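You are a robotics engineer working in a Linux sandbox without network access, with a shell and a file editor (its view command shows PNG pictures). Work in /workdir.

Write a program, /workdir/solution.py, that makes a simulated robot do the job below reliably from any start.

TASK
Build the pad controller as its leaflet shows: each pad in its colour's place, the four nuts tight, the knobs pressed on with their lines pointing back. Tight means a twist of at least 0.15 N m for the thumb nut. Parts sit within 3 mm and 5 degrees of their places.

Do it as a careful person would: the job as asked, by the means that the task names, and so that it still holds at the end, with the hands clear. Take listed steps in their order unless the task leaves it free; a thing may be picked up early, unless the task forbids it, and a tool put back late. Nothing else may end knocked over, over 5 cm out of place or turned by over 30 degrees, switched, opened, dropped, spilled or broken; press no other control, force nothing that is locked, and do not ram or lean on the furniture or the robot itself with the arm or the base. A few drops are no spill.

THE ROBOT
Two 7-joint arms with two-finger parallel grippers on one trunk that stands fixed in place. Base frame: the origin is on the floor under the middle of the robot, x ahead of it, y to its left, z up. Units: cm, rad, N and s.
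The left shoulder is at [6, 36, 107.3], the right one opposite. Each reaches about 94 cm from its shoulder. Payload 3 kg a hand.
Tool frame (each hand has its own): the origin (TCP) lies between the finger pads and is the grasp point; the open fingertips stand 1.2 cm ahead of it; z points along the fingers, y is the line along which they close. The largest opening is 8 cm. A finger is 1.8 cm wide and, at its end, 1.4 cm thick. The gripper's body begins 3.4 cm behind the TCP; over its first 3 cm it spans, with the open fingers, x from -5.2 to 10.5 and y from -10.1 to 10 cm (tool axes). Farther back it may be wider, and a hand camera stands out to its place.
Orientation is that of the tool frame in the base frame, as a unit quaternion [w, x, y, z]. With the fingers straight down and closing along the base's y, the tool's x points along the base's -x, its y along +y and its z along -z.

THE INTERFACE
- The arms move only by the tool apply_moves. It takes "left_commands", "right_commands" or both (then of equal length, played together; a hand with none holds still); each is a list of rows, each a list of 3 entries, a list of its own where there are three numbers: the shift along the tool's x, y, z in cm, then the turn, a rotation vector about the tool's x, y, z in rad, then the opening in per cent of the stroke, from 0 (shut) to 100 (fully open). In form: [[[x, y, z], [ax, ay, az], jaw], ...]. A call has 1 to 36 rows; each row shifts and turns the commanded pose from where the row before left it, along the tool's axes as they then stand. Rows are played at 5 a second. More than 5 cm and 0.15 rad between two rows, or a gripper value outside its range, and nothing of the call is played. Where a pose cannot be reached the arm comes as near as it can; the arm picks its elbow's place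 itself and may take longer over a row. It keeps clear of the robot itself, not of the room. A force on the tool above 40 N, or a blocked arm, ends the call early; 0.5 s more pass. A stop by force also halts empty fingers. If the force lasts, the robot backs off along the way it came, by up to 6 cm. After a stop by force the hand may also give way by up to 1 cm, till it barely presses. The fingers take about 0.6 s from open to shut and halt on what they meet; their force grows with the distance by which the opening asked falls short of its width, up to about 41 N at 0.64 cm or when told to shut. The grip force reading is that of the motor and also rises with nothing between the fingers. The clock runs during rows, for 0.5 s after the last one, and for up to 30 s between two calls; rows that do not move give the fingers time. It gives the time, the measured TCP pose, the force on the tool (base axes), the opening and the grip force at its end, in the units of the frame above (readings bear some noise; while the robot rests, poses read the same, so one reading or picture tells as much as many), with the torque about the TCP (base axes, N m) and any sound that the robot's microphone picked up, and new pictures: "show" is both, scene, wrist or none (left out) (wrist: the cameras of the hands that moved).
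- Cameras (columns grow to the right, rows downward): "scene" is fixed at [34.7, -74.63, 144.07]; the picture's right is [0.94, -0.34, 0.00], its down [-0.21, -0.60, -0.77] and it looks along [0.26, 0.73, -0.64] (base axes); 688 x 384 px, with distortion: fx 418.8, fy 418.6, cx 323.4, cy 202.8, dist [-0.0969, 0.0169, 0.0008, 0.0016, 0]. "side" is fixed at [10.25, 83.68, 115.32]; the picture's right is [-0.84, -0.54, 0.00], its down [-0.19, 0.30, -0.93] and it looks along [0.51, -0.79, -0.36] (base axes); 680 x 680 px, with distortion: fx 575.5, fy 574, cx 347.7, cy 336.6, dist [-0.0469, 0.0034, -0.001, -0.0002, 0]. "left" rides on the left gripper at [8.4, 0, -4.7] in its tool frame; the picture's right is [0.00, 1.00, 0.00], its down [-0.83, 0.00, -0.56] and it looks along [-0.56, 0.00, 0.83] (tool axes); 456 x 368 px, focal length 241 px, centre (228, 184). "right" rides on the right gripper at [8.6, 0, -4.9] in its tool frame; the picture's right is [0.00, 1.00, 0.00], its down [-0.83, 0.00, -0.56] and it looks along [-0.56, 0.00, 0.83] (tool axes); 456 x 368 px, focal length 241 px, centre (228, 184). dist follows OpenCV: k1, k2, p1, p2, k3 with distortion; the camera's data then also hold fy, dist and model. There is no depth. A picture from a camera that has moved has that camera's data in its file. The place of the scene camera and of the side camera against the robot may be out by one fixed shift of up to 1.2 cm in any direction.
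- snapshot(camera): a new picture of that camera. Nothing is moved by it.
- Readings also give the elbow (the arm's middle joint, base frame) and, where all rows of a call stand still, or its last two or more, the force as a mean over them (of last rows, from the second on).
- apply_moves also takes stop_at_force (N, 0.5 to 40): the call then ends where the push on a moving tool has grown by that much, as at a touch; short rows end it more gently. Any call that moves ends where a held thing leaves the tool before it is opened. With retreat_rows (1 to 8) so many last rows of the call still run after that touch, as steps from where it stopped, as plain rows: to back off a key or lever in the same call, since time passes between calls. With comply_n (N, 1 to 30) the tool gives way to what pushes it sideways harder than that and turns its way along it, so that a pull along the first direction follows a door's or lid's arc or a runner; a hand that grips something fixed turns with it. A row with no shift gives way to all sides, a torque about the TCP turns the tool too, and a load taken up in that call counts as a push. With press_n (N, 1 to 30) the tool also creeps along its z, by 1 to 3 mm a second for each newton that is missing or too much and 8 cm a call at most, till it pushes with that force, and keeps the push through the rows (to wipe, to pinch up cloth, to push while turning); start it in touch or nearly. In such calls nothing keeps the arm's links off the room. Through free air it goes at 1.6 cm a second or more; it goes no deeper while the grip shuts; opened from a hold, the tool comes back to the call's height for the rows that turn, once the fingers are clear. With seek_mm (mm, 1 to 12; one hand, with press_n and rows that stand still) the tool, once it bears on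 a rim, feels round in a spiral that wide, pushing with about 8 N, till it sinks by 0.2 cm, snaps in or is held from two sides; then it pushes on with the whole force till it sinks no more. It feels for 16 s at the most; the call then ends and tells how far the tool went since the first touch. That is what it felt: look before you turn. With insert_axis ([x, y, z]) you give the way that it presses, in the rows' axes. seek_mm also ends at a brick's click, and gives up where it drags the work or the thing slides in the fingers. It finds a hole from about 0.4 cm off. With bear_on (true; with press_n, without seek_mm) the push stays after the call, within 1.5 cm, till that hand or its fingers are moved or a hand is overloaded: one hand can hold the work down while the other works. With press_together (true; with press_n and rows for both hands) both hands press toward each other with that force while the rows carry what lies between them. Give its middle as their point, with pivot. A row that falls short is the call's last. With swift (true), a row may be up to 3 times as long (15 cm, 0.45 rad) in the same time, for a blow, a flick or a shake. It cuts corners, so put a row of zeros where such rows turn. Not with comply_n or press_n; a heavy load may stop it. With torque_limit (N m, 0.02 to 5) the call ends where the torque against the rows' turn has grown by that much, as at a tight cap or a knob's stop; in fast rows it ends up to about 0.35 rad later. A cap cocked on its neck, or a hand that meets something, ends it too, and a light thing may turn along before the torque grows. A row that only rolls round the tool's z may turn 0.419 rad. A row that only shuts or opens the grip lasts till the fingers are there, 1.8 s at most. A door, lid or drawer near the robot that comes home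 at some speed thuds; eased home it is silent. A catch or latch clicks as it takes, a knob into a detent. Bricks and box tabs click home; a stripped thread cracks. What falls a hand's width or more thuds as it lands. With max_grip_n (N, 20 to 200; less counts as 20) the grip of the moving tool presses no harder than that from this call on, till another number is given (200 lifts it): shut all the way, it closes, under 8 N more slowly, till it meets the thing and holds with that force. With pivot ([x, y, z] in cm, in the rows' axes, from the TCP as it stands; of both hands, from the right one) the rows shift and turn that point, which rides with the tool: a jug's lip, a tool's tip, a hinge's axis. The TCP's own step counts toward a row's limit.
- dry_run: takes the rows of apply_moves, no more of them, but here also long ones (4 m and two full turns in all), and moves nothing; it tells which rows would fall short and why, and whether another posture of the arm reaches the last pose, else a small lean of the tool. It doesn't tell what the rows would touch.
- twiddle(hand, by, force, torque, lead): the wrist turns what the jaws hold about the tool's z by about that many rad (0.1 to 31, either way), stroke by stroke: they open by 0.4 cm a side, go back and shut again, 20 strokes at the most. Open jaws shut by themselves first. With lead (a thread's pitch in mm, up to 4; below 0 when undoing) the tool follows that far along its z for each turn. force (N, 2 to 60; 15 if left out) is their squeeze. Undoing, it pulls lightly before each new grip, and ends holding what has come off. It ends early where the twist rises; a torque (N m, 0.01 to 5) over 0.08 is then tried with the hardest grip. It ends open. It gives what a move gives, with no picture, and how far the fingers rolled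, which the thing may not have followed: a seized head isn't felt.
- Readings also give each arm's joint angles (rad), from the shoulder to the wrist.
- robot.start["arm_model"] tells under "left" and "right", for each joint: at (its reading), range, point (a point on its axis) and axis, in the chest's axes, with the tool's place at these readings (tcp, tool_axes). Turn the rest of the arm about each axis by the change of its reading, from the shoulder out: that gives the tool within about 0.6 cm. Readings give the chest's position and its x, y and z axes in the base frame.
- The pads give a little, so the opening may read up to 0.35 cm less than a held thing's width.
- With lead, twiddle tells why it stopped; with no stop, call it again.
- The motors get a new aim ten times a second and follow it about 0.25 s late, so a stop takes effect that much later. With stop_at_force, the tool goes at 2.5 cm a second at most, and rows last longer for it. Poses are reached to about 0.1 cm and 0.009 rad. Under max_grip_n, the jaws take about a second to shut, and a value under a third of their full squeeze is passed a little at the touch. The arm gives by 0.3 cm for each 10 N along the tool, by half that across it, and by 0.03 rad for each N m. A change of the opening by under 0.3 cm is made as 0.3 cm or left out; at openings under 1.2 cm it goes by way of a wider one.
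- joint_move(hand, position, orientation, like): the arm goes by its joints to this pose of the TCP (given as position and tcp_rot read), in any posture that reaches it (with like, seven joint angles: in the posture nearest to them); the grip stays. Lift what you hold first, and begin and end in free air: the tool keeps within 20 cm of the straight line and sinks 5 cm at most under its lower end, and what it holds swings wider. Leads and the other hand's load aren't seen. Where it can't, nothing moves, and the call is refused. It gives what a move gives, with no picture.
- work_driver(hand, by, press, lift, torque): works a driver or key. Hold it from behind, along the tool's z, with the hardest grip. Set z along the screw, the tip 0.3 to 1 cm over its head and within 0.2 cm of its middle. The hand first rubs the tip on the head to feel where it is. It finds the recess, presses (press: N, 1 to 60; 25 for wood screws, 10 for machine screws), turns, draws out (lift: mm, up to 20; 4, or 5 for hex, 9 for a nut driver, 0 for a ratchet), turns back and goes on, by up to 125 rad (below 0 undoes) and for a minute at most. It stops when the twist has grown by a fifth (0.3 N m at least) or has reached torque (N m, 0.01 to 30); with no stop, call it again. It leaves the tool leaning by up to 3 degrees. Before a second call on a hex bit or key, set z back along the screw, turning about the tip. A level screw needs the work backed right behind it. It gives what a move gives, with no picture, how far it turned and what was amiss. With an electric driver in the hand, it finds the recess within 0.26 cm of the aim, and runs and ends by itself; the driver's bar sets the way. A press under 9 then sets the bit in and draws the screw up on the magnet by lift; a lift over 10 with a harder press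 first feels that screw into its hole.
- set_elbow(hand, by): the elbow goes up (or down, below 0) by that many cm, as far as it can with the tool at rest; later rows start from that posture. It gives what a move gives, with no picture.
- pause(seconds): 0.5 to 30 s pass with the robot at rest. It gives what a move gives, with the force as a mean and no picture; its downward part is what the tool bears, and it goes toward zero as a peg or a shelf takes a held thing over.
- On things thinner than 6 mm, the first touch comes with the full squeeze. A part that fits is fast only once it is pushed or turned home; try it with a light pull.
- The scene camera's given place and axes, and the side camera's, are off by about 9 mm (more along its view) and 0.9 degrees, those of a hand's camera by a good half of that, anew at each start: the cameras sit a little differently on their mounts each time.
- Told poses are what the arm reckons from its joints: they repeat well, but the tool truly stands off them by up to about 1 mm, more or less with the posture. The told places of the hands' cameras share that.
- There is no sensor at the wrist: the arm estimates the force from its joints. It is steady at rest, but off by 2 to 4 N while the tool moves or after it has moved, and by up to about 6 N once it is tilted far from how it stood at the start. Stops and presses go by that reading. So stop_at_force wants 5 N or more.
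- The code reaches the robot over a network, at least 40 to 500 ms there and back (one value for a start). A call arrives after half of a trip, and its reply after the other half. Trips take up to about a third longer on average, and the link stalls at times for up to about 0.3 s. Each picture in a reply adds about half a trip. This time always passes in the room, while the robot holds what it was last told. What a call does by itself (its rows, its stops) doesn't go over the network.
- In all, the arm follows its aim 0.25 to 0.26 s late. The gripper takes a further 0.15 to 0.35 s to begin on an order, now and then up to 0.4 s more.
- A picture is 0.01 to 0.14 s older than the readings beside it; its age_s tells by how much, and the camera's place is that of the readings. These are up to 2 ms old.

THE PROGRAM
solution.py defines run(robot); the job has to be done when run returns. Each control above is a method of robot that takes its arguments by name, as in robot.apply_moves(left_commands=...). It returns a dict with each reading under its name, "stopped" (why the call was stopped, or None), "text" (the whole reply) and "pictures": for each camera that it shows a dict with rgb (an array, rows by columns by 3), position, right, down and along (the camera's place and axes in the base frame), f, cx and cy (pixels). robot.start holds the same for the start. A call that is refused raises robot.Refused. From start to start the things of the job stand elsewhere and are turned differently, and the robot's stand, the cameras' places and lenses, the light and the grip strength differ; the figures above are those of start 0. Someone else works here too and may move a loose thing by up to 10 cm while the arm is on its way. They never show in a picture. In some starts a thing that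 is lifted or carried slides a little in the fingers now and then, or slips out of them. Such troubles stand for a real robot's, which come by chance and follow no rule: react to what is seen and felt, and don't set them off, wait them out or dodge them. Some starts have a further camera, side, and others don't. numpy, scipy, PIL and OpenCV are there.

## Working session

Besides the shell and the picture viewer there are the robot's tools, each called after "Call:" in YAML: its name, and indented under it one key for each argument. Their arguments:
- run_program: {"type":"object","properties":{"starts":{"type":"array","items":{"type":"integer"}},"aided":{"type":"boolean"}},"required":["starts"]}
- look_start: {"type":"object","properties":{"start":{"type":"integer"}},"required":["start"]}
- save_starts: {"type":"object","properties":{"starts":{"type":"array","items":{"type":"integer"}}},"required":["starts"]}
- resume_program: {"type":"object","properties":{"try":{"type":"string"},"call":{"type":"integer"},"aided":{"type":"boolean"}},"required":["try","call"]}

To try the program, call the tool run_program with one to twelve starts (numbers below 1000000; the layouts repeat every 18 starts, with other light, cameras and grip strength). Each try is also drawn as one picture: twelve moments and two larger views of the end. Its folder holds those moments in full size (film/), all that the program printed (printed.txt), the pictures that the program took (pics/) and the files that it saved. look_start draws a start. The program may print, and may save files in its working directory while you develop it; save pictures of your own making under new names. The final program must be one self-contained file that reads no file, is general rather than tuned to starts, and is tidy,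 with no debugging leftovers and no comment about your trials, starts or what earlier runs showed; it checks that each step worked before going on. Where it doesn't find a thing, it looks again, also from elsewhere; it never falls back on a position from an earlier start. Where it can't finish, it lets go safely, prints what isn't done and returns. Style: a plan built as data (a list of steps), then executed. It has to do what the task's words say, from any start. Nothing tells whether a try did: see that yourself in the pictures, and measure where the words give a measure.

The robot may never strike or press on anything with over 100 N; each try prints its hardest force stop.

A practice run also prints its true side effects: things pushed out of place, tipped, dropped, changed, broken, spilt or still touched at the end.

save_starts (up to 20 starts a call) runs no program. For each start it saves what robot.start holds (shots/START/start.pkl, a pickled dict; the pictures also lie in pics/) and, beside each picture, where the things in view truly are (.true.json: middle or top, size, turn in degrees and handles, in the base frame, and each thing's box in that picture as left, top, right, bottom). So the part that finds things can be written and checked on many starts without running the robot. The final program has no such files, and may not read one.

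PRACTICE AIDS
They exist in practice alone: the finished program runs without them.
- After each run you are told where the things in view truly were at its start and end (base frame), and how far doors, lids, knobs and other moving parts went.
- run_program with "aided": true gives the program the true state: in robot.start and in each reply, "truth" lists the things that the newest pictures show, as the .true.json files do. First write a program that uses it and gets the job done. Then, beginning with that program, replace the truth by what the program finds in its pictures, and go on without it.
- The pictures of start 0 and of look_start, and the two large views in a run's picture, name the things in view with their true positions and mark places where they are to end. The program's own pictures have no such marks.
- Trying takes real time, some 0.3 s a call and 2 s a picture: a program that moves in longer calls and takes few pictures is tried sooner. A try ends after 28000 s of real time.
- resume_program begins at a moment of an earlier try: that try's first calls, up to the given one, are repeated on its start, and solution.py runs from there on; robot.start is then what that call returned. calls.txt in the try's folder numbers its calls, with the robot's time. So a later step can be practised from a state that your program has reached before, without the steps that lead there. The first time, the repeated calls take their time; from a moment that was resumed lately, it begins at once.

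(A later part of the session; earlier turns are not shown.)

View /workdir/tmp/m1.png

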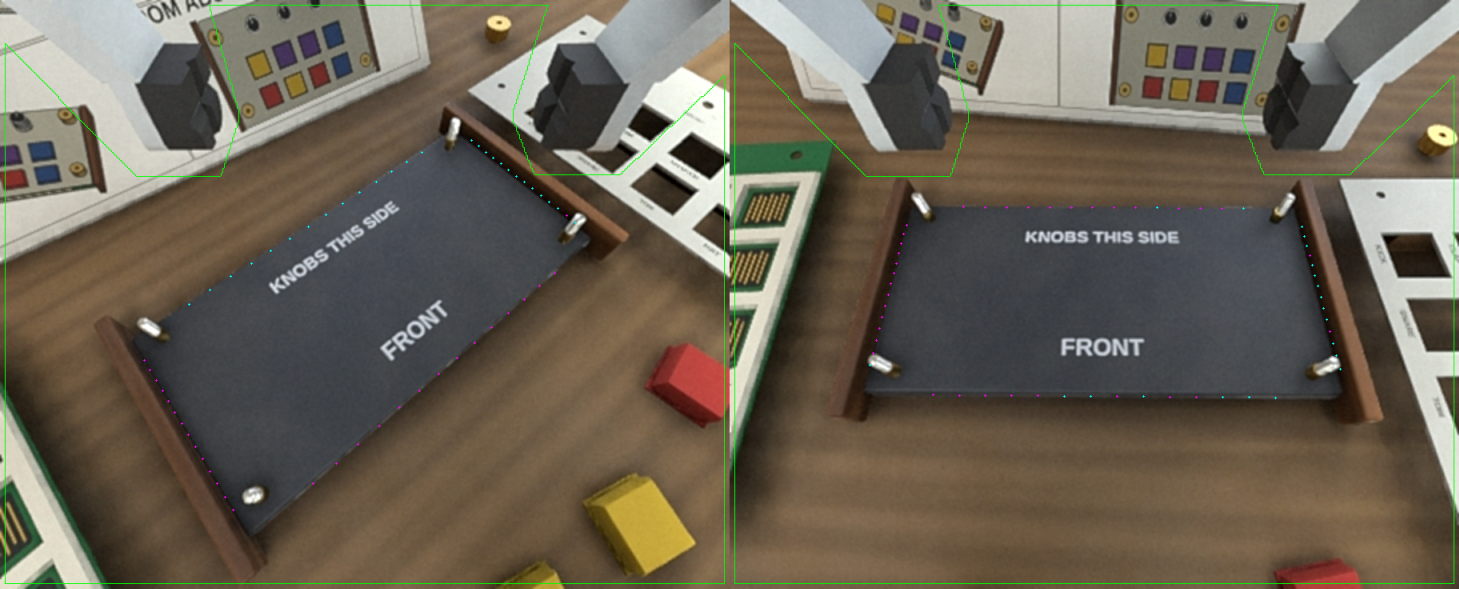

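```bash
cd /workdir; wc src/*.py; cat ed.py mk.sh; cat src/a_head.py src/b_picture.py
```

```text
  141   717  5046 src/a_head.py
  304  1841 14305 src/b_picture.py
  218  1233 10862 src/c_hand.py
  164   982  8272 src/d_sight.py
  143  1004  8709 src/e_scene.py
  247  1624 13861 src/f_moves.py
  477  2744 25884 src/g_job.py
 1694 10145 86939 total
def sub(f,a,b,n=1):
    s=open(f).read();assert s.count(a)>=1,(f,a);open(f,'w').write(s.replace(a,b) if n==0 else s.replace(a,b,n))
def cut(f,a,b,new):
    s=open(f).read();i=s.index(a);j=len(s) if b is None else s.index(b,i+1);open(f,'w').write(s[:i]+new+s[j:])
A,B,C,D,E,F,G=['/workdir/src/'+x for x in 'a_head.py b_picture.py c_hand.py d_sight.py e_scene.py f_moves.py g_job.py'.split()]
#!/bin/bash
# usage: [R=run:call] mk.sh [experiment.py]
cd /workdir; cat src/[a-y]_*.py exlib.py > solution.py
if [ -n "$R" ]; then python - >> solution.py <<EOP
import pickle,glob,zlib,base64
r,c="$R".split(':');d=pickle.load(open(glob.glob(f'runs/{r}*/debug.pk')[0],'rb'))['snap'][int(c)][1]
print(f"import zlib,base64\\nRESTORE.append(pickle.loads(zlib.decompress(base64.b64decode({base64.b64encode(zlib.compress(pickle.dumps(d)))}))));CALL[0]={c}")
EOP
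fi
[ -n "$1" ] && cat $1 >> solution.py; python -m py_compile solution.py
"""Builds the pad controller: board, pads, face plate, thumb nuts and knobs.

Lengths are in cm, angles in rad. A pose is a 4 x 4 matrix. The kit's axes are those of someone who sits before the
controller: x to the right, y to the back, z up. Board and plate have their origin in the middle of their top face,
the base in the middle of its floor, small parts in the middle of their foot.
"""
from collections import Counter, namedtuple
from contextlib import suppress
from dataclasses import dataclass
from functools import cached_property, partial
from itertools import permutations, product

import cv2
import numpy as np
from scipy.spatial.transform import Rotation

# ---------------------------------------------------------------- the kit and the robot

SHEET = (12.4, 7.3)  # half sizes of board and plate
POCKETS = [((column - 1.5) * 4.4, -row * 4.4) for row in range(2) for column in range(4)]  # back row first
STUDS = [(-11.1, 5.0), (11.1, 5.0), (-11.1, -5.0), (11.1, -5.0)]
SHAFTS = [(-5.2, 4.9), (0.0, 4.9), (5.2, 4.9)]
TRESTLE_HEIGHT, FLOOR_HEIGHT = 2.0, 1.6  # over the table
THICKNESS = {"board": 0.16, "plate": 0.2}
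SEAT = {"board": 0.16, "plate": 1.1}  # of their top faces over the base's floor, once they are in place
GRID_HEIGHT = 0.3
PITCH = 0.08  # of the studs' thread
BLOCKS = {  # what is solid: middle, half sizes and top
    "base": [((0, 0), (12.6, 6.0), 0), ((-13, 0), (0.45, 7.3), 1.05), ((13, 0), (0.45, 7.3), 1.05),
             *((stud, (0.4, 0.4), 2.3) for stud in STUDS)],
    "board": [((0, 0), SHEET, GRID_HEIGHT), *((shaft, (0.6, 0.6), 2.4) for shaft in SHAFTS)],
    "plate": [((0, 0), SHEET, 0)],
}
PADS = ("red", "yellow", "blue", "purple")

Kind = namedtuple("Kind", "radius height width areas")  # width: in the grip; areas: least and most seen from above
KINDS = {"nut": Kind(0.985, 1.5, 1.9, (1.2, 7.5)), "knob": Kind(1.05, 1.8, 1.87, (1.5, 7.5)),
         **dict.fromkeys(PADS, Kind(1.62, 1.5, 2.85, (3.5, 19)))}

TABLE = 74.0  # each hand's heights are corrected so that the table top lies here
WRIST_OFFSET = 0.785  # of the last joint's zero from the middle of its range
TIP = 1.2  # of the fingers, ahead of the TCP
LENS_AXES = Rotation.from_euler("zy", [np.pi / 2, -0.5973]).as_matrix()  # right, down and along in the tool's axes


# ---------------------------------------------------------------- geometry

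def turn(vector):
    return cv2.Rodrigues(np.asarray(vector, float))[0]


def turn_vector(matrix):
    return Rotation.from_matrix(matrix).as_rotvec()


def pose_of(place, axes=None):
    pose = np.eye(4)
    pose[:3, 3] = place
    if axes is not None:
        pose[:3, :3] = axes
    return pose


def level_pose(x, y, z, yaw=0.0):
    return pose_of([x, y, z], turn([0, 0, yaw]))


def tool_pose(place, yaw=0.0, lean=0.0, lean_way=None):
    """Fingers down with the camera looking along yaw; the fingertips then lean out towards lean_way."""
    way = yaw if lean_way is None else lean_way
    tilt = turn(lean * np.array([np.sin(way), -np.cos(way), 0]))
    return pose_of(place, tilt @ turn([0, 0, yaw]) @ np.diag([-1.0, 1.0, -1.0]))


def moved(pose, shift):
    return pose_of(shift) @ pose


def nudged(pose, change):
    """The pose shifted and turned along its own axes."""
    return pose @ pose_of(change[:3], turn(change[3:6]))


def swung(pose, change):
    """The pose shifted along, and turned in its place about, the room's axes."""
    return pose_of(pose[:3, 3] + change[:3], turn(change[3:6]) @ pose[:3, :3])


def inverse(pose):
    return pose_of(-pose[:3, :3].T @ pose[:3, 3], pose[:3, :3].T)


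def carry(pose, points):
    return np.asarray(points, float) @ pose[:3, :3].T + pose[:3, 3]


def yaw_of(pose):
    return np.arctan2(-pose[0, 1], pose[1, 1])


def tilt_of(pose):
    return np.arctan2(np.hypot(pose[0, 2], pose[1, 2]), pose[2, 2])


def wrap(angle, period=2 * np.pi):
    return (angle + period / 2) % period - period / 2


def unit(vectors):
    return vectors / np.maximum(np.linalg.norm(vectors, axis=-1, keepdims=True), 1e-9)


def apart(a, b):
    """The level distance of two places."""
    return float(np.hypot(a[0] - b[0], a[1] - b[1]))


def around(count):
    return np.linspace(0, 2 * np.pi, count, endpoint=False)


def corners(*spans):
    return np.array(list(product(*spans)), float)


def box(middle, half, low, high):
    return corners(*((centre - size, centre + size) for centre, size in zip(middle, half)), (low, high))


def drum(*rings):
    """The corners of a round solid, given by radii and their heights."""
    return np.array([(radius * np.cos(angle), radius * np.sin(angle), z) for radius, z in rings for angle in around(24)])


BODIES = {  # the small parts as convex pieces
    "nut": [drum((0.985, 0.4), (0.985, 1.48)), drum((0.45, 0), (0.45, 0.4))], "knob": [drum((1.06, 0), (0.96, 1.78))],
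    **dict.fromkeys(PADS, [np.vstack([box((0, 0), (1.61, 1.61), 0, 0.1), box((0, 0), (1.4, 1.4), 1.4, 1.5)])]),
}
MOUNT = pose_of([8.6, 0, -4.9], LENS_AXES)  # where a hand's camera is meant to sit, in the tool's frame


# ---------------------------------------------------------------- pictures and edges

# Each colour as the logarithms of red to green and of blue to green; white and black differ in brightness alone.
CHROMAS = {"red": (2.17, -0.21), "yellow": (0.4, -2.28), "blue": (-0.93, 1.07), "purple": (0.74, 1.35),
           "green": (-1.79, -1.08), "brass": (0.38, -1.2), "wood": (0.47, -0.6), "teal": (-1.6, 0.1),
           "orange": (1.25, -1.6), "white": (0.03, -0.05)}
COLOURS = [*CHROMAS, "black"]


@dataclass
class Lens:
    """What is learnt of a hand's camera: how it sits off its told place, and its white balance."""
    error: np.ndarray
    gains: np.ndarray


class Picture:
    def __init__(self, data, lens, place, opening):
        axes = Rotation.from_matrix(np.stack([data["right"], data["down"], data["along"]], axis=1)).as_matrix()
        self.lens, self.tool, self.opening = lens, pose_of(place, axes @ MOUNT[:3, :3].T), opening
        self.focal, self.middle = data["f"], np.array([data["cx"], data["cy"]])
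        self.raw = (data["rgb"].astype(np.float32) / 255) ** 2.2
        self.tones = {}

    @property
    def light(self):
        return self.raw * self.lens.gains.astype(np.float32)

    @property
    def told(self):
        return self.tool @ MOUNT

    @property
    def eye(self):
        return nudged(self.told, self.lens.error)

    def toned(self, tone):
        if tone not in self.tones:
            self.tones[tone] = tone(cv2.GaussianBlur(self.light, (0, 0), 0.5))
        return self.tones[tone]

    @cached_property
    def labels(self):
        logs = np.log(cv2.GaussianBlur(self.light, (0, 0), 0.8) + 0.002)
        chroma = logs[..., [0, 2]] - logs[..., 1:2]
        labels = np.argmin([((chroma - centre) ** 2).sum(axis=-1) for centre in np.float32([*CHROMAS.values()])], 0)
        wood = logs[labels == COLOURS.index("wood"), 1]
        dark = logs[..., 1] < (np.percentile(wood, 35) if len(wood) else -2.8) + 0.7
        return np.where(dark & (labels == COLOURS.index("white")), COLOURS.index("black"), labels)

    def shows(self, *colours):
        return np.isin(self.labels, [COLOURS.index(colour) for colour in colours])

    def cover(self, solids):
        """Where convex solids, each given by its corners, show in the picture."""
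        mask = np.zeros(self.raw.shape[:2], np.uint8)
        for solid in solids:
            if carry(inverse(self.eye), solid)[:, 2].min() > 0.5:
                cv2.fillConvexPoly(mask, cv2.convexHull(self.project(solid).astype(np.int32)), 1)
        return mask > 0

    @cached_property
    def woodwork(self):
        """Where wooden things show; they are redder than the table."""
        hue = np.log(cv2.GaussianBlur(self.light, (0, 0), 2.5) + 0.002) @ np.float32([1, -1.7, 0.7])
        wood = self.shows("wood") & (self.raw[..., 0] < 0.65)
        return opened(wood & (hue > (np.median(hue[wood]) if wood.any() else 0) + 0.075), 7)

    def project(self, points, eye=None):
        seen = carry(inverse(self.eye if eye is None else eye), points)
        return self.middle + self.focal * seen[..., :2] / np.maximum(seen[..., 2:], 0.1)

    def on_level(self, pixels, z):
        rays = np.insert((np.asarray(pixels, float) - self.middle) / self.focal, 2, 1.0, axis=-1) @ self.eye[:3, :3].T
        return self.eye[:3, 3] + rays * (z - self.eye[2, 3]) / np.minimum(rays[..., 2:], -1e-3)

    def free(self, hidden=()):
        """1 where neither the gripper nor one of the hidden solids shows."""
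        solids = list(hidden)
        for side in (-1, 1):
            inner = self.opening / 2 - 0.15
            tip = corners((-1.1, 1.1), (side * inner, side * (inner + 1.75)), (-0.9, TIP + 0.15))
            root = corners((-1.4, 1.4), (side * inner, side * (inner + 3.1)), (-3.6,))
            solids.append(carry(self.tool, np.vstack([tip, root])))
        return cv2.erode(np.uint8(~self.cover(solids)), np.ones((7, 7), np.uint8), borderValue=0)


def white_balance(pictures):
    """The gains that make the gripper's fingers grey."""
    whites = []
    for picture in pictures:
        fingers = picture.raw[cv2.erode(1 - picture.free(), np.ones((15, 15), np.uint8), borderValue=0) > 0]
        whites.append(np.median(fingers[fingers.mean(axis=1) > np.percentile(fingers.mean(axis=1), 60)], axis=0))
    white = np.median(whites, axis=0)
    return white[1] / white


def opened(mask, size):
    """The mask without what is thinner than size."""
    return cv2.morphologyEx(np.uint8(mask), cv2.MORPH_OPEN, np.ones((size, size), np.uint8)) > 0


def grown(mask, size):
    return cv2.dilate(np.uint8(mask), np.ones((size, size), np.uint8)) > 0


def sample(image, pixels):
    """The image at the given pixels (rows x columns x 2); 0 outside it."""
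    pixels = np.clip(pixels - 0.5, -9, 9999).astype(np.float32)
    return cv2.remap(image, pixels[..., 0], pixels[..., 1], cv2.INTER_LINEAR)


# An edge sample is a row: its point, its direction, the radius of a rod whose flank it is (else 0), the normal of a
# wall that must face away from the camera (else 0), and the mix of red, green and blue that is higher on its left.
BRIGHT = np.array([1, 1, 1]) / 3
GREEN = np.array([-1.0, 1.0, 0.0])
BLUE = np.array([0.0, 0.0, 1.0])
WARM = np.array([1.0, 0.0, -1.0])


def samples(points, along, mix, radius=0.0, wall=0.0):
    rows = np.zeros((len(points), 13))
    rows[:, :3], rows[:, 3:6], rows[:, 6], rows[:, 7:10], rows[:, 10:] = points, along, radius, wall, mix
    return rows


def line(start, end, count, mix, wall=0, radius=0.0):
    """A straight edge; wall is 1 where a wall falls away on its right and -1 where one does on its left."""
    start, end = np.array(start, float), np.array(end, float)
    along = unit(end - start)
    points = start + np.linspace(0.6, count - 0.6, count)[:, None] / count * (end - start)
    return samples(points, along, mix, radius, wall * np.cross(along, [0, 0, 1]))


def square(middle, half, z, count, mix, wall=0):
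    ends = [(middle[0] + a * half[0], middle[1] + b * half[1], z) for a, b in ((-1, -1), (1, -1), (1, 1), (-1, 1))]
    return np.vstack([line(ends[k], ends[(k + 1) % 4], count, mix, wall) for k in range(4)])


def circle(middle, radius, z, count, mix, wall=0):
    angles = around(count)
    out = np.stack([np.cos(angles), np.sin(angles), np.zeros(count)], axis=1)
    return samples([*middle, z] + radius * out, np.cross([0, 0, 1], out), mix, 0.0, wall * out)


def rod(middle, radius, low, high, count, mix):
    ends = (*middle, low), (*middle, high)
    return np.vstack([line(*ends, count, mix, radius=radius), line(*ends[::-1], count, mix, radius=radius)])


def outline(pieces, mix, pose, picture):
    """The edge that convex pieces at this pose have against their background in the picture."""
    shadows = [np.float32(picture.project(carry(pose, piece))) for piece in pieces]
    rows = []
    for piece, shadow in zip(pieces, shadows):
        ring = piece[cv2.convexHull(shadow, clockwise=True, returnPoints=False)[:, 0]]
        steps = np.roll(ring, -1, axis=0) - ring
        ends = np.cumsum(np.linalg.norm(steps, axis=1))
        ways = np.arange(0.1, ends[-1], 0.22)
        sides = np.searchsorted(ends, ways)
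        along = unit(steps[sides])
        points = (ring + steps)[sides] - (ends[sides] - ways)[:, None] * along
        others = [cv2.convexHull(other) for other in shadows if other is not shadow]
        shown = [all(cv2.pointPolygonTest(other, tuple(pixel), False) < 0 for other in others)
                 for pixel in picture.project(carry(pose, points))]
        rows.append(samples(points, along, mix)[shown])
    return np.vstack(rows)


def edge_pixels(shape, pose, picture, eye):
    points, along = carry(pose, shape[:, :3]), shape[:, 3:6] @ pose[:3, :3].T
    points = points + shape[:, 6:7] * unit(np.cross(along, eye[:3, 3] - points))
    return picture.project(points, eye), points, along


Found = namedtuple("Found", "pixels normals seen good")


def search_edges(shape, pose, picture, light, free, span):
    """Looks across each edge sample, span pixels either way, for the nearest strong step."""
    eye = picture.eye
    pixels, points, along = edge_pixels(shape, pose, picture, eye)
    tangents = unit(picture.project(points + 0.01 * along) - pixels)
    normals = np.stack([tangents[:, 1], -tangents[:, 0]], axis=1)
    steps = np.arange(-span - 1, span + 1.01, 0.25)
    spots = pixels[:, None] + steps[:, None] * normals[:, None]
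    profile = sum(sample(light, spots + side * tangents[:, None]) for side in (-0.8, 0, 0.8))
    level = profile.mean(axis=(1, 2)) + 0.01
    profile = np.einsum("nsc,nc->ns", profile, shape[:, 10:])
    rise, steps = profile[:, 4:] - profile[:, :-4], steps[2:-2]
    rise, steps = (rise[:, :-2] + rise[:, 1:-1] + rise[:, 2:]) / 3, steps[1:-1]
    peaks = (rise[:, 1:-1] >= rise[:, :-2]) & (rise[:, 1:-1] > rise[:, 2:])
    best = 1 + np.argmax(peaks * rise[:, 1:-1] * np.exp(-0.4 * (steps[1:-1] / span) ** 2), axis=1)
    rows = np.arange(len(shape))
    before, top, after = (rise[rows, best + k] for k in (-1, 0, 1))
    offset = steps[best] + 0.125 * (before - after) / np.minimum(before - 2 * top + after, -1e-9)
    facing = np.einsum("nc,nc->n", shape[:, 7:10] @ pose[:3, :3].T, eye[:3, 3] - points)
    seen = (sample(free, pixels[:, None])[:, 0] > 0) & (facing <= 0)
    good = seen & peaks[rows, best - 1] & (top > 0.06 * level)
    return Found(pixels + np.clip(offset, -span, span)[:, None] * normals, normals, seen, good)


def hues(light):
    """A picture without its shading."""
    return light / (light.mean(axis=-1, keepdims=True) + 0.002)


def softened(light):
    """A picture in which dark things have edges as clear as bright ones."""
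    return light ** 0.45


def dimmed(light):
    """A picture in which glints count for little."""
    return light ** 0.2


Fit = namedtuple("Fit", "pose share count")  # share: of the edge samples in view, those that lie on an edge
LEVEL, UPRIGHT, ANY = (0, 1, 5), (0, 1, 2, 5), (0, 1, 2, 3, 4, 5)


def fit(shape, pose, pictures, freedoms=LEVEL, spans=(6, 3, 2, 1.5), hidden=(), calibrate=False, tone=np.asarray):
    """Moves the pose till the shape lies on the pictures' edges; with calibrate, the camera on its mount too.

    The shape is a table of edge samples, or a function that gives one for a pose and a picture.
    """
    count = len(freedoms)
    images = [(picture.toned(tone), picture.free(hidden)) for picture in pictures]
    stiffness = np.array([0.2, 0.2, 0.2, 10, 10, 10])[list(freedoms)]
    if calibrate:
        stiffness = np.r_[stiffness, 1, 1, 1, 30, 30, 30]

    def state(values):
        change = np.zeros(6)
        change[list(freedoms)] = values[:count]
        return swung(pose, change), values[count:] if calibrate else 0

    def misses(values):
        place, drift = state(values)
        return np.concatenate([
            ((edge_pixels(edges, place, picture, nudged(picture.told, picture.lens.error + drift))[0] - found.pixels)
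             * found.normals).sum(axis=1)[found.good] for edges, picture, found in zip(shapes, pictures, finds)])

    for span in spans:
        shapes = [shape(pose, picture) if callable(shape) else shape for picture in pictures]
        finds = [search_edges(edges, pose, picture, *image, span)
                 for edges, picture, image in zip(shapes, pictures, images)]
        values = np.zeros(len(stiffness))
        miss = misses(values)
        if len(miss) < 8:
            return Fit(pose, 0.0, 0)
        slopes = np.stack([(misses(1e-4 * row) - miss) / 1e-4 for row in np.eye(len(values))], axis=1)
        for scale in np.geomspace(span, max(0.3, span / 6), 8):
            weighed = slopes / (1 + ((miss + slopes @ values) / scale) ** 2)[:, None]
            values = -np.linalg.solve(weighed.T @ slopes + np.diag(stiffness ** 2), weighed.T @ miss)
        hits = int((abs(misses(values)) < 0.9).sum())
        pose, drift = state(values)
        pictures[0].lens.error = pictures[0].lens.error + drift
    return Fit(pose, hits / sum(found.seen.sum() for found in finds), hits)


def board_shape():
    edges = [square((0, 0), SHEET, 0, 16, GREEN, 1), square((0, -2.2), (9.22, 4.82), GRID_HEIGHT, 12, BRIGHT, 1)]
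    edges += [square(pocket, (1.78, 1.78), GRID_HEIGHT, 6, -BRIGHT, -1) for pocket in POCKETS]
    return np.vstack(edges + [circle(stud, 0.4, 0, 12, -GREEN, -1) for stud in STUDS])


def plate_shape():
    edges = [square((0, 0), SHEET, 0, 36, BRIGHT, 1)]
    edges += [square(pocket, (1.575, 1.575), 0, 6, -BLUE, -1) for pocket in POCKETS]
    edges += [circle(shaft, 0.4, 0, 12, -BRIGHT, -1) for shaft in SHAFTS]
    return np.vstack(edges + [circle(stud, 0.275, 0, 8, -BRIGHT, -1) for stud in STUDS])


def slab_shape():
    rims = [(a, b, z, wall) for a, b in (((-10, -6), (10, -6)), ((12.6, -5), (12.6, 5)))
            for z, wall in ((0, 1), (-0.6 if a[1] == b[1] else 1.05, -1))]
    return np.vstack([line((k * a[0], k * a[1], z), (k * b[0], k * b[1], z), 14, -WARM, wall)
                      for a, b, z, wall in rims for k in (-1, 1)])


def stud_shape(low, high):
    return np.vstack([rod(stud, 0.28, low, high, 6, BLUE) for stud in STUDS])


SHAPES = {"base": slab_shape(), "board": board_shape(), "plate": plate_shape()}

Looks = namedtuple("Looks", "tone mix top foot")  # of a small part; top and foot: the edges on those faces
LOOKS = {
    "nut": Looks(softened, (0, 2, -2.4), [circle((0, 0), 0.255, 1.48, 12, -BRIGHT), circle((0, 0), 0.985, 1.48, 24, BRIGHT, -1)],
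                 [circle((0, 0), 0.255, 0, 12, BRIGHT), circle((0, 0), 0.985, 0.4, 24, -BRIGHT, -1)]),
    "knob": Looks(softened, -BRIGHT, [line((0.095, 0.2, 1.84), (0.095, 0.95, 1.84), 6, BRIGHT),
                                      line((-0.095, 0.95, 1.84), (-0.095, 0.2, 1.84), 6, BRIGHT)], []),
    "red": Looks(softened, (2, -2.8, 0), [], []), "yellow": Looks(softened, (-0.8, 2, -1.25), [], []),
    "blue": Looks(dimmed, (-1.8, 0, 2), [], []), "purple": Looks(dimmed, (0, -1.9, 2), [], []),
}


def part_shape(name, pose, picture):
    looks, rise = LOOKS[name], unit(carry(inverse(pose), picture.eye[:3, 3]) - [0, 0, 1])[2]
    marks = looks.top if rise > 0.3 else looks.foot if rise < -0.3 else []
    return np.vstack([outline(BODIES[name], looks.mix, pose, picture), *marks])
```

```bash
cd /workdir; cat src/c_hand.py src/d_sight.py
```

```text
# ---------------------------------------------------------------- the hands

class Trouble(Exception):
    """A step has gone wrong."""


class Shortfall(Trouble):
    """An arm couldn't follow a move."""


Load = namedtuple("Load", "name pose width")  # what a hand holds: its pose in the tool's frame, and the grip's width


class Hand:
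    def __init__(self, robot, name):
        self.robot, self.name = robot, name
        self.side = 1 if name == "left" else -1
        self.shoulder = np.array(robot.start["chest position"]) + [6, 36 * self.side, 0]
        self.home = tool_pose([35, 53 * self.side, TABLE + 31])
        self.lens, self.rise, self.load = Lens(np.zeros(6), np.ones(3)), 0.0, None
        self.missed = []  # poses that the arm has failed to reach
        self.read(robot.start)
        self.aim, self.jaw, self.posture = self.pose, 8.0, self.joints

    def read(self, reply):
        axes = Rotation.from_quat(np.roll(reply[f"{self.name}_tcp_rot"], -1)).as_matrix()
        self.pose = pose_of(np.add(reply[f"{self.name}_position"], [0, 0, self.rise]), axes)
        self.width, self.force = reply[f"{self.name}_width"], np.array(reply[f"{self.name}_wrist_force"])
        self.joints, self.reply = list(reply[f"{self.name}_joint angles"]), reply

    def is_wound(self):
        """Whether the arm has drifted into a posture with its rolling joints near their ends."""
        return max(np.abs(self.joints[0:5:2])) > 2.1

    def has_dropped(self):
        return self.load is not None and self.width < self.load.width - 0.45

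    def easy_yaw(self, place):
        """The yaw at which the wrist is in the middle of its range."""
        return np.arctan2(place[1] - self.shoulder[1], place[0] - self.shoulder[0]) - WRIST_OFFSET * self.side

    def split(self, pose):
        """A tool pose as place, tilt and yaw, the yaw counted through the wrist's range."""
        axis = np.cross([0, 0, -1], pose[:3, 2])
        tilt = unit(axis) * np.arctan2(np.linalg.norm(axis), -pose[2, 2])
        easy = self.easy_yaw(pose[:3, 3])
        return np.r_[pose[:3, 3], tilt, easy + wrap(yaw_of(turn(-tilt) @ pose[:3, :3]) - easy)]

    def between(self, start, end, share):
        now = (1 - share) * self.split(start) + share * self.split(end)
        return pose_of(now[:3], turn(now[3:6]) @ tool_pose(now[:3], now[6])[:3, :3])

    def strain(self, pose):
        """By how many cm a pose lies beyond the arm's easy reach."""
        wrist = pose[:3, 3] - 21.5 * pose[:3, 2] - self.shoulder
        stretch = np.linalg.norm(wrist - 8.8 * unit(wrist - (wrist @ pose[:3, 2]) * pose[:3, 2]))
        twist = abs(self.split(pose)[6] - self.easy_yaw(pose[:3, 3]))
        failures = sum(abs(pose - other)[:3, 3].max() < 4 and abs(pose - other)[:3, :3].max() < 0.3 for other in self.missed)
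        return max(0.0, stretch - 68.7, 25 - stretch, 20 * (twist - 2.65), -self.side * wrist[1] - 63) + 0.1 * failures

    def reaches(self, place, spare=0.0):
        """Whether the fingers can take something at this place from straight above."""
        out = np.r_[spare * unit(np.subtract(place[:2], self.shoulder[:2])), 1.7]
        return self.strain(tool_pose(np.add(place, out), self.easy_yaw(place))) == 0

    def way(self, poses, step):
        """The poses of the rows that lead from the aim through the given poses."""
        for start, end in zip([self.aim, *poses], poses):
            span = self.split(end) - self.split(start)
            count = int(max(np.linalg.norm(span[:3]) / step, (np.linalg.norm(span[3:6]) + abs(span[6])) / 0.14)) + 1
            yield from (self.between(start, end, (row + 1) / count) for row in range(count))

    def rows(self, poses, step):
        way = [self.aim, *self.way(poses, step)]
        changes = [inverse(before) @ after for before, after in zip(way, way[1:])]
        return [[change[:3, 3].tolist(), turn_vector(change[:3, :3]).tolist(), self.jaw / 0.08] for change in changes]

    def play(self, *poses, step=4.5, rest=0, slack=1.4, **options):
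        """Moves the aim through the poses in straight lines; False where the move was stopped or fell short."""
        rows = self.rows([*poses] + [poses[-1]] * rest, step)
        for first in range(0, len(rows), 36):
            self.read(self.robot.apply_moves(**{f"{self.name}_commands": rows[first:first + 36]}, **options))
            if self.reply["stopped"]:
                break
        miss = self.miss(poses[-1])
        arrived = not self.reply["stopped"] and np.linalg.norm(miss[:3]) < slack and np.linalg.norm(miss[3:]) < 0.06
        self.aim = poses[-1] if arrived else self.pose
        if self.has_dropped():
            raise Trouble(f"the {self.load.name} has slipped out of the fingers")
        return arrived

    def go(self, *poses, step=4.5, rest=1, **options):
        """A move through free air. What the tool misses at its end is made up for in the next move."""
        if not self.play(*poses, step=step, rest=rest, **options):
            self.missed.append(poses[-1])
            raise (Trouble if self.reply["stopped"] else Shortfall)(f"the {self.name} hand didn't get where it was sent")
        miss = 0.6 * self.miss(self.aim)
        self.aim = pose_of(self.aim[:3, 3] - miss[:3], turn(-miss[3:]) @ self.aim[:3, :3])

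    def miss(self, pose):
        return np.r_[pose[:3, 3] - self.pose[:3, 3], turn_vector(pose[:3, :3] @ self.pose[:3, :3].T)]

    def settle(self, pose, near=0.035, step=1.0):
        """Goes to the pose and makes up for the joints' friction."""
        for _ in range(5):
            miss = self.miss(pose)
            if np.linalg.norm(miss[:2]) < near and abs(miss[2]) < 0.08 and abs(miss[3:]).max() < 0.0035:
                break
            self.go(pose, step=step)

    def lower(self, goal, stride=0.25, lag=0.15):
        """Feels its way straight down to the goal; returns the height over it at which the tool comes to rest."""
        while self.aim[2, 3] > goal[2, 3] + 0.01:
            aside = 0.4 * self.miss(goal)[:2]
            if not self.play(moved(self.aim, [*aside, -min(stride, self.aim[2, 3] - goal[2, 3])]), step=0.3, rest=1):
                break
            if self.pose[2, 3] - self.aim[2, 3] > lag:
                break
        return self.pose[2, 3] - goal[2, 3]

    def wiggle(self, goal, radius, twist):
        """Circles round the goal's place under a light push, so that a hole finds its pin."""
        middle = moved(goal, [0, 0, self.pose[2, 3] - 0.22 - goal[2, 3]])
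        swings = np.sin(np.linspace(0, np.pi, 30)) ** 0.5
        self.play(*(swung(middle, size * np.r_[radius * np.cos(angle), radius * np.sin(angle), 0, 0, 0,
                                               twist * np.sin(1.6 * angle)])
                    for size, angle in zip(swings, 0.7 * np.arange(30))), rest=1)

    def press(self, force):
        """Pushes straight down till something snaps home or the tool bears that force; whether it has snapped."""
        self.ease_off()
        idle = self.force[2]
        for _ in range(13):
            moving = self.play(moved(self.aim, [0, 0, -0.2]), rest=1, slack=3.5)
            snapped = "heard: snap" in self.reply["text"]
            if snapped or not moving or self.force[2] - idle > force:
                break
        self.ease_off()
        return snapped

    def tug(self):
        """Pulls lightly upwards; whether what the fingers hold is fast."""
        start = self.aim
        for _ in range(4):
            self.play(moved(self.aim, [0, 0, 0.15]), rest=1)
            if self.aim[2, 3] - self.pose[2, 3] > 0.17:
                self.play(moved(start, [0, 0, -0.3]), rest=1)
                return True
        return False

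    def unwind(self):
        """Draws the hand up and in, and takes it home in the arm's first posture."""
        if not self.play(moved(self.aim, [0, 0, 4]), step=1.5):
            self.centre_wrist(0.4)
            self.play(moved(self.aim, [0, 0, 4]), step=1.5)
        near = self.shoulder[:2] + 42 * unit(self.aim[:2, 3] - self.shoulder[:2])
        self.play(pose_of([*near, TABLE + 22], self.aim[:3, :3]), step=2.5)
        if self.pose[2, 3] < TABLE + 12:
            raise Trouble(f"the {self.name} arm is stuck")
        self.read(self.robot.joint_move(hand=self.name, position=(self.home[:3, 3] - [0, 0, self.rise]).tolist(),
                                        orientation=[0, 0, 1, 0], like=self.posture))
        self.aim = self.pose

    def ease_off(self, lag=0.0):
        """Takes the push off the tool, but for that of an aim that much lower."""
        self.play(moved(self.aim, [0, 0, self.pose[2, 3] - self.aim[2, 3] - lag]))

    def set_jaw(self, opening, **options):
        self.jaw = float(np.clip(opening, 0, 8))
        self.play(self.aim, **options)

    def release(self, opening):
        """Opens the fingers and draws them back."""
        self.load = None
        self.set_jaw(opening)
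        self.play(nudged(self.aim, [0, 0, -0.8, 0, 0, 0]), step=0.4)
        self.go(nudged(self.aim, [0, 0, -3.2, 0, 0, 0]), step=1.5)

    def roll(self, by):
        """Turns the tool briskly about its own axis, clockwise as seen from the wrist."""
        count = int(abs(by) / 0.4) + 1
        self.read(self.robot.apply_moves(**{f"{self.name}_commands": [[[0, 0, 0], [0, 0, by / count], self.jaw / 0.08]] * count}))
        self.aim = nudged(self.aim, [0, 0, 0, 0, 0, by])
        if self.reply["stopped"] or abs(self.miss(self.aim)[5]) > 0.1:
            self.aim = self.pose
            raise Trouble(f"the {self.name} wrist didn't turn as far as it should")

    def centre_wrist(self, most=np.pi):
        self.roll(np.clip(self.side * (self.joints[6] + WRIST_OFFSET), -most, most))

    def twiddle(self, by, **options):
        """Screws on what stands between the open fingers; whether the torque has been reached."""
        self.centre_wrist()
        self.read(self.robot.twiddle(hand=self.name, by=by, **options))
        self.aim, self.jaw, tight = self.pose, self.width, "rose to the torque" in self.reply["text"]
        self.centre_wrist()
        return tight

    def picture(self):
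        self.play(self.aim, show="wrist")
        return Picture(self.reply["pictures"][self.name], self.lens, self.pose[:3, 3], self.width)


def view_pose(target, distance, yaw, lean):
    """The tool pose at which the camera looks at the target."""
    axes = tool_pose(target, yaw, lean)[:3, :3]
    return pose_of(target - axes @ (distance * LENS_AXES[:, 2] + MOUNT[:3, 3]), axes)


def move_together(hands, shift, step):
    """Shifts both hands alike."""
    rows = {f"{hand.name}_commands": hand.rows([moved(hand.aim, shift)] * 2, step) for hand in hands}
    reply = hands[0].robot.apply_moves(**rows)
    for hand in hands:
        hand.read(reply)
        hand.aim = hand.pose if reply["stopped"] else moved(hand.aim, shift)


# ---------------------------------------------------------------- finding things

class Chart:
    """A level grid."""

    def __init__(self, low, high, step):
        self.low, self.step = np.array(low[:2], float), step
        self.places = np.stack(np.meshgrid(*(np.arange(low[k], high[k], step) for k in range(2)), indexing="ij"), -1)

    def pixels(self, picture, z):
        return picture.project(np.insert(self.places, 2, z, axis=-1))

    def cells(self, places):
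        return (np.asarray(places)[..., :2] - self.low) / self.step

    def read(self, values, places):
        cells = np.clip(self.cells(places).round().astype(int), 0, np.array(values.shape) - 1)
        return values[cells[..., 0], cells[..., 1]]

    def outline(self, places):
        mask = np.zeros(self.places.shape[:2], np.uint8)
        cv2.fillConvexPoly(mask, cv2.convexHull(self.cells(places)[:, ::-1].round().astype(np.int32)), 1)
        return mask > 0

    def clearance(self, taken):
        return self.step * cv2.distanceTransform(np.uint8(~taken), cv2.DIST_L2, cv2.DIST_MASK_PRECISE)


BENCH = Chart((20, -85), (115, 85), 0.25)

# A stencil is a colour and rectangles (middle, half sizes, weight) that have it (above 0) or lack it, painted in turn.
STENCILS = {
    "board": ("green", [((0, 0), (13.9, 8.8), -1), ((0, 0), SHEET, 1), ((0, -2.2), (9.2, 4.8), -0.3)]),
    "plate": ("white", [((0, 0), (13.9, 8.8), -1), ((0, 0), SHEET, 1), *((p, (1.6, 1.6), -1) for p in POCKETS)]),
    "base": ("black", [((0, 0), (14.1, 7.5), -1), ((0, 0), (12.6, 6.0), 1)]),
}


def match_stencil(name, pictures, z):
    """The level pose at which the stencil fits the pictures best, and how well (1 at the most)."""
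    colour, rectangles = STENCILS[name]
    votes = views = 0
    for picture in pictures:
        pixels, free = BENCH.pixels(picture, z), picture.free().astype(np.float32)
        votes = votes + sample(free * np.where(picture.shows(colour), 1, -1).astype(np.float32), pixels)
        views = views + sample(free, pixels)
    evidence = votes / np.maximum(views, 1)
    patch, best = Chart((-17, -17), (17.1, 17.1), BENCH.step).places, (-1, None)
    for yaw in np.radians(np.arange(0, 360, 3)):
        own, stencil = patch @ turn([0, 0, yaw])[:2, :2], np.zeros(patch.shape[:2], np.float32)
        for middle, half, weight in rectangles:
            stencil[(abs(own - middle) < half).all(axis=-1)] = weight
        scores = cv2.filter2D(evidence, -1, stencil, borderType=cv2.BORDER_CONSTANT) / abs(stencil).sum()
        if scores.max() > best[0]:
            best = scores.max(), level_pose(*BENCH.places.reshape(-1, 2)[scores.argmax()], z, yaw)
    return best[1], best[0]


def facing_front(base, pictures):
    """The base's pose, turned so that the longer of the two labels on its floor lies at the back."""
    ends = corners(np.r_[-4.6:-2.8:0.2, 2.8:4.6:0.2], np.r_[3.1:4.2:0.2], (0,))
    lead = 0
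    for picture in pictures:
        back, front = (picture.project(carry(base, ends * [1, side, 1]))[None] for side in (1, -1))
        if sample(picture.free(), np.r_[back, front]).all():
            lead += np.log(sample(picture.light, back).mean() / sample(picture.light, front).mean())
    return base @ level_pose(0, 0, 0, 0 if lead > 0 else np.pi)


def leaflet_orders(picture, base):
    """The colour orders, back row first, of the drawings of eight pads that the picture shows."""
    colours, pixels = [], []
    for colour in PADS:
        _, _, sizes, middles = cv2.connectedComponentsWithStats(np.uint8(picture.shows(colour)) * picture.free())
        pixels += [middle for middle, size in zip(middles[1:], sizes[1:, cv2.CC_STAT_AREA]) if size >= 4]
        colours += [colour] * (len(pixels) - len(colours))
    places = carry(inverse(base), picture.on_level(np.reshape(pixels, (-1, 2)), base[2, 3] + 4))[:, :2]
    for first in places:
        for across, down in permutations([step for step in places - first if 0 < np.linalg.norm(step) < 4.5], 2):
            pitch = np.linalg.norm(across)
            if across[0] < 0.9 * pitch or -down[1] < abs(down[0]):
                continue
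            chosen = []
            for start in (first, first + down):
                for column in range(4):
                    misses = np.linalg.norm(places - (places[chosen[-1]] + across if column else start), axis=1)
                    chosen.append(misses.argmin() if misses.min() < 0.3 * pitch else -1)
            if min(chosen) >= 0:
                yield tuple(colours[index] for index in chosen)


@dataclass(eq=False)
class Part:
    """A nut, a knob or a pad, which goes by its colour."""
    name: str
    pose: np.ndarray
    doubts: int = 0  # above 0, it may lie askew or be something else
    snags: tuple = ()  # the lines along which the fingers have failed to close on it

    @property
    def place(self):
        return carry(self.pose, [0, 0, KINDS[self.name].height / 2])

    @property
    def upright(self):
        return tilt_of(self.pose) < 0.2

    def is_near(self, other, distance):
        return self.name == other.name and apart(self.place, other.place) < distance

    def solid(self, margin=0.0):
        points = np.vstack(BODIES[self.name])
        return carry(self.pose, points + margin * 1.4 * unit(points - points.mean(axis=0)))


def part_masks(picture):
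    """For each kind of part, where its colour shows."""
    green = cv2.GaussianBlur(picture.light[..., 1], (0, 0), 0.8)
    glints = green > 2.0 * (cv2.medianBlur(np.uint8(200 * np.sqrt(green.clip(0, 1.6))), 61) / 200) ** 2
    golden = picture.shows("brass", "yellow")
    masks = {name: picture.shows(name) for name in PADS}
    masks.update(yellow=golden, nut=golden | glints & picture.shows("white", "wood"), knob=picture.shows("black"))
    return {name: opened(mask, 3) if name in PADS else ~opened(~opened(mask, 3), 7) for name, mask in masks.items()}


def lined_up(pose, pictures):
    """A knob's pose, turned about its axis to suit the white line on its top."""
    spins, radii = around(120)[:, None], np.linspace(0.3, 0.85, 8)
    points = carry(pose, np.stack([-radii * np.sin(spins), radii * np.cos(spins), 1.84 + 0 * radii * spins], axis=-1))
    brightness = sum(max(0, carry(inverse(pose), picture.eye[:3, 3])[2])
                     * sample(picture.toned(softened), picture.project(points)).mean(axis=(1, 2)) for picture in pictures)
    return nudged(pose, [0, 0, 0, 0, 0, spins[brightness.argmax(), 0]])


def fit_part(part, pictures, spans=(6, 4, 3, 2, 1.5), freedoms=LEVEL):
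    shape, pose, tone = partial(part_shape, part.name), part.pose, LOOKS[part.name].tone
    if part.name == "knob":
        body = partial(outline, BODIES["knob"], -BRIGHT)
        pose, spans = lined_up(fit(body, pose, pictures, freedoms, spans, tone=tone).pose, pictures), (2, 1.5)
    return fit(shape, pose, pictures, freedoms, spans, tone=tone)


def fit_any_way(part, pictures, ground):
    """Finds how a part lies on or over the ground's height, from pictures that show it from several sides."""
    def merit(found):
        sunk = ground - Part(part.name, found.pose).solid()[:, 2].min()
        return found.count * (2 - 1 / max(found.share, 0.1)) + 4 * (tilt_of(found.pose) < 0.2) - 300 * max(0, sunk - 0.15)

    spots = part.place + corners(*[np.arange(-3, 3.1, 0.25)] * 3)
    votes = sum(sample(np.uint8(part_masks(picture)[part.name]) * picture.free(), picture.project(spots)[None])[0]
                for picture in pictures)
    inside = spots[(votes == votes.max()) & (spots[:, 2] > TABLE)]
    if votes.max() < 2 or not len(inside):
        return Fit(part.pose, 0.0, 0)
    middle = inside[np.linalg.norm(inside - np.median(inside, axis=0), axis=1).argmin()]
    middle = inside[np.linalg.norm(inside - middle, axis=1) < 2 * KINDS[part.name].radius].mean(axis=0)
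    lies = [(tilt, yaw) for tilt in (0.64, np.pi / 2, np.pi - 0.64) for yaw in around(8)]
    lies += [(tilt, yaw) for tilt in (0, np.pi) for yaw in (0, 0.52, 1.05)]
    starts = [level_pose(*middle, yaw) @ pose_of([0, 0, 0], turn([tilt, 0, 0]))
              @ pose_of([0, 0, -KINDS[part.name].height / 2]) for tilt, yaw in lies]
    fits = [fit_part(Part(part.name, start), pictures, (6, 5, 4, 3, 2, 1.5), ANY) for start in starts]
    return max(fits, key=merit)
```

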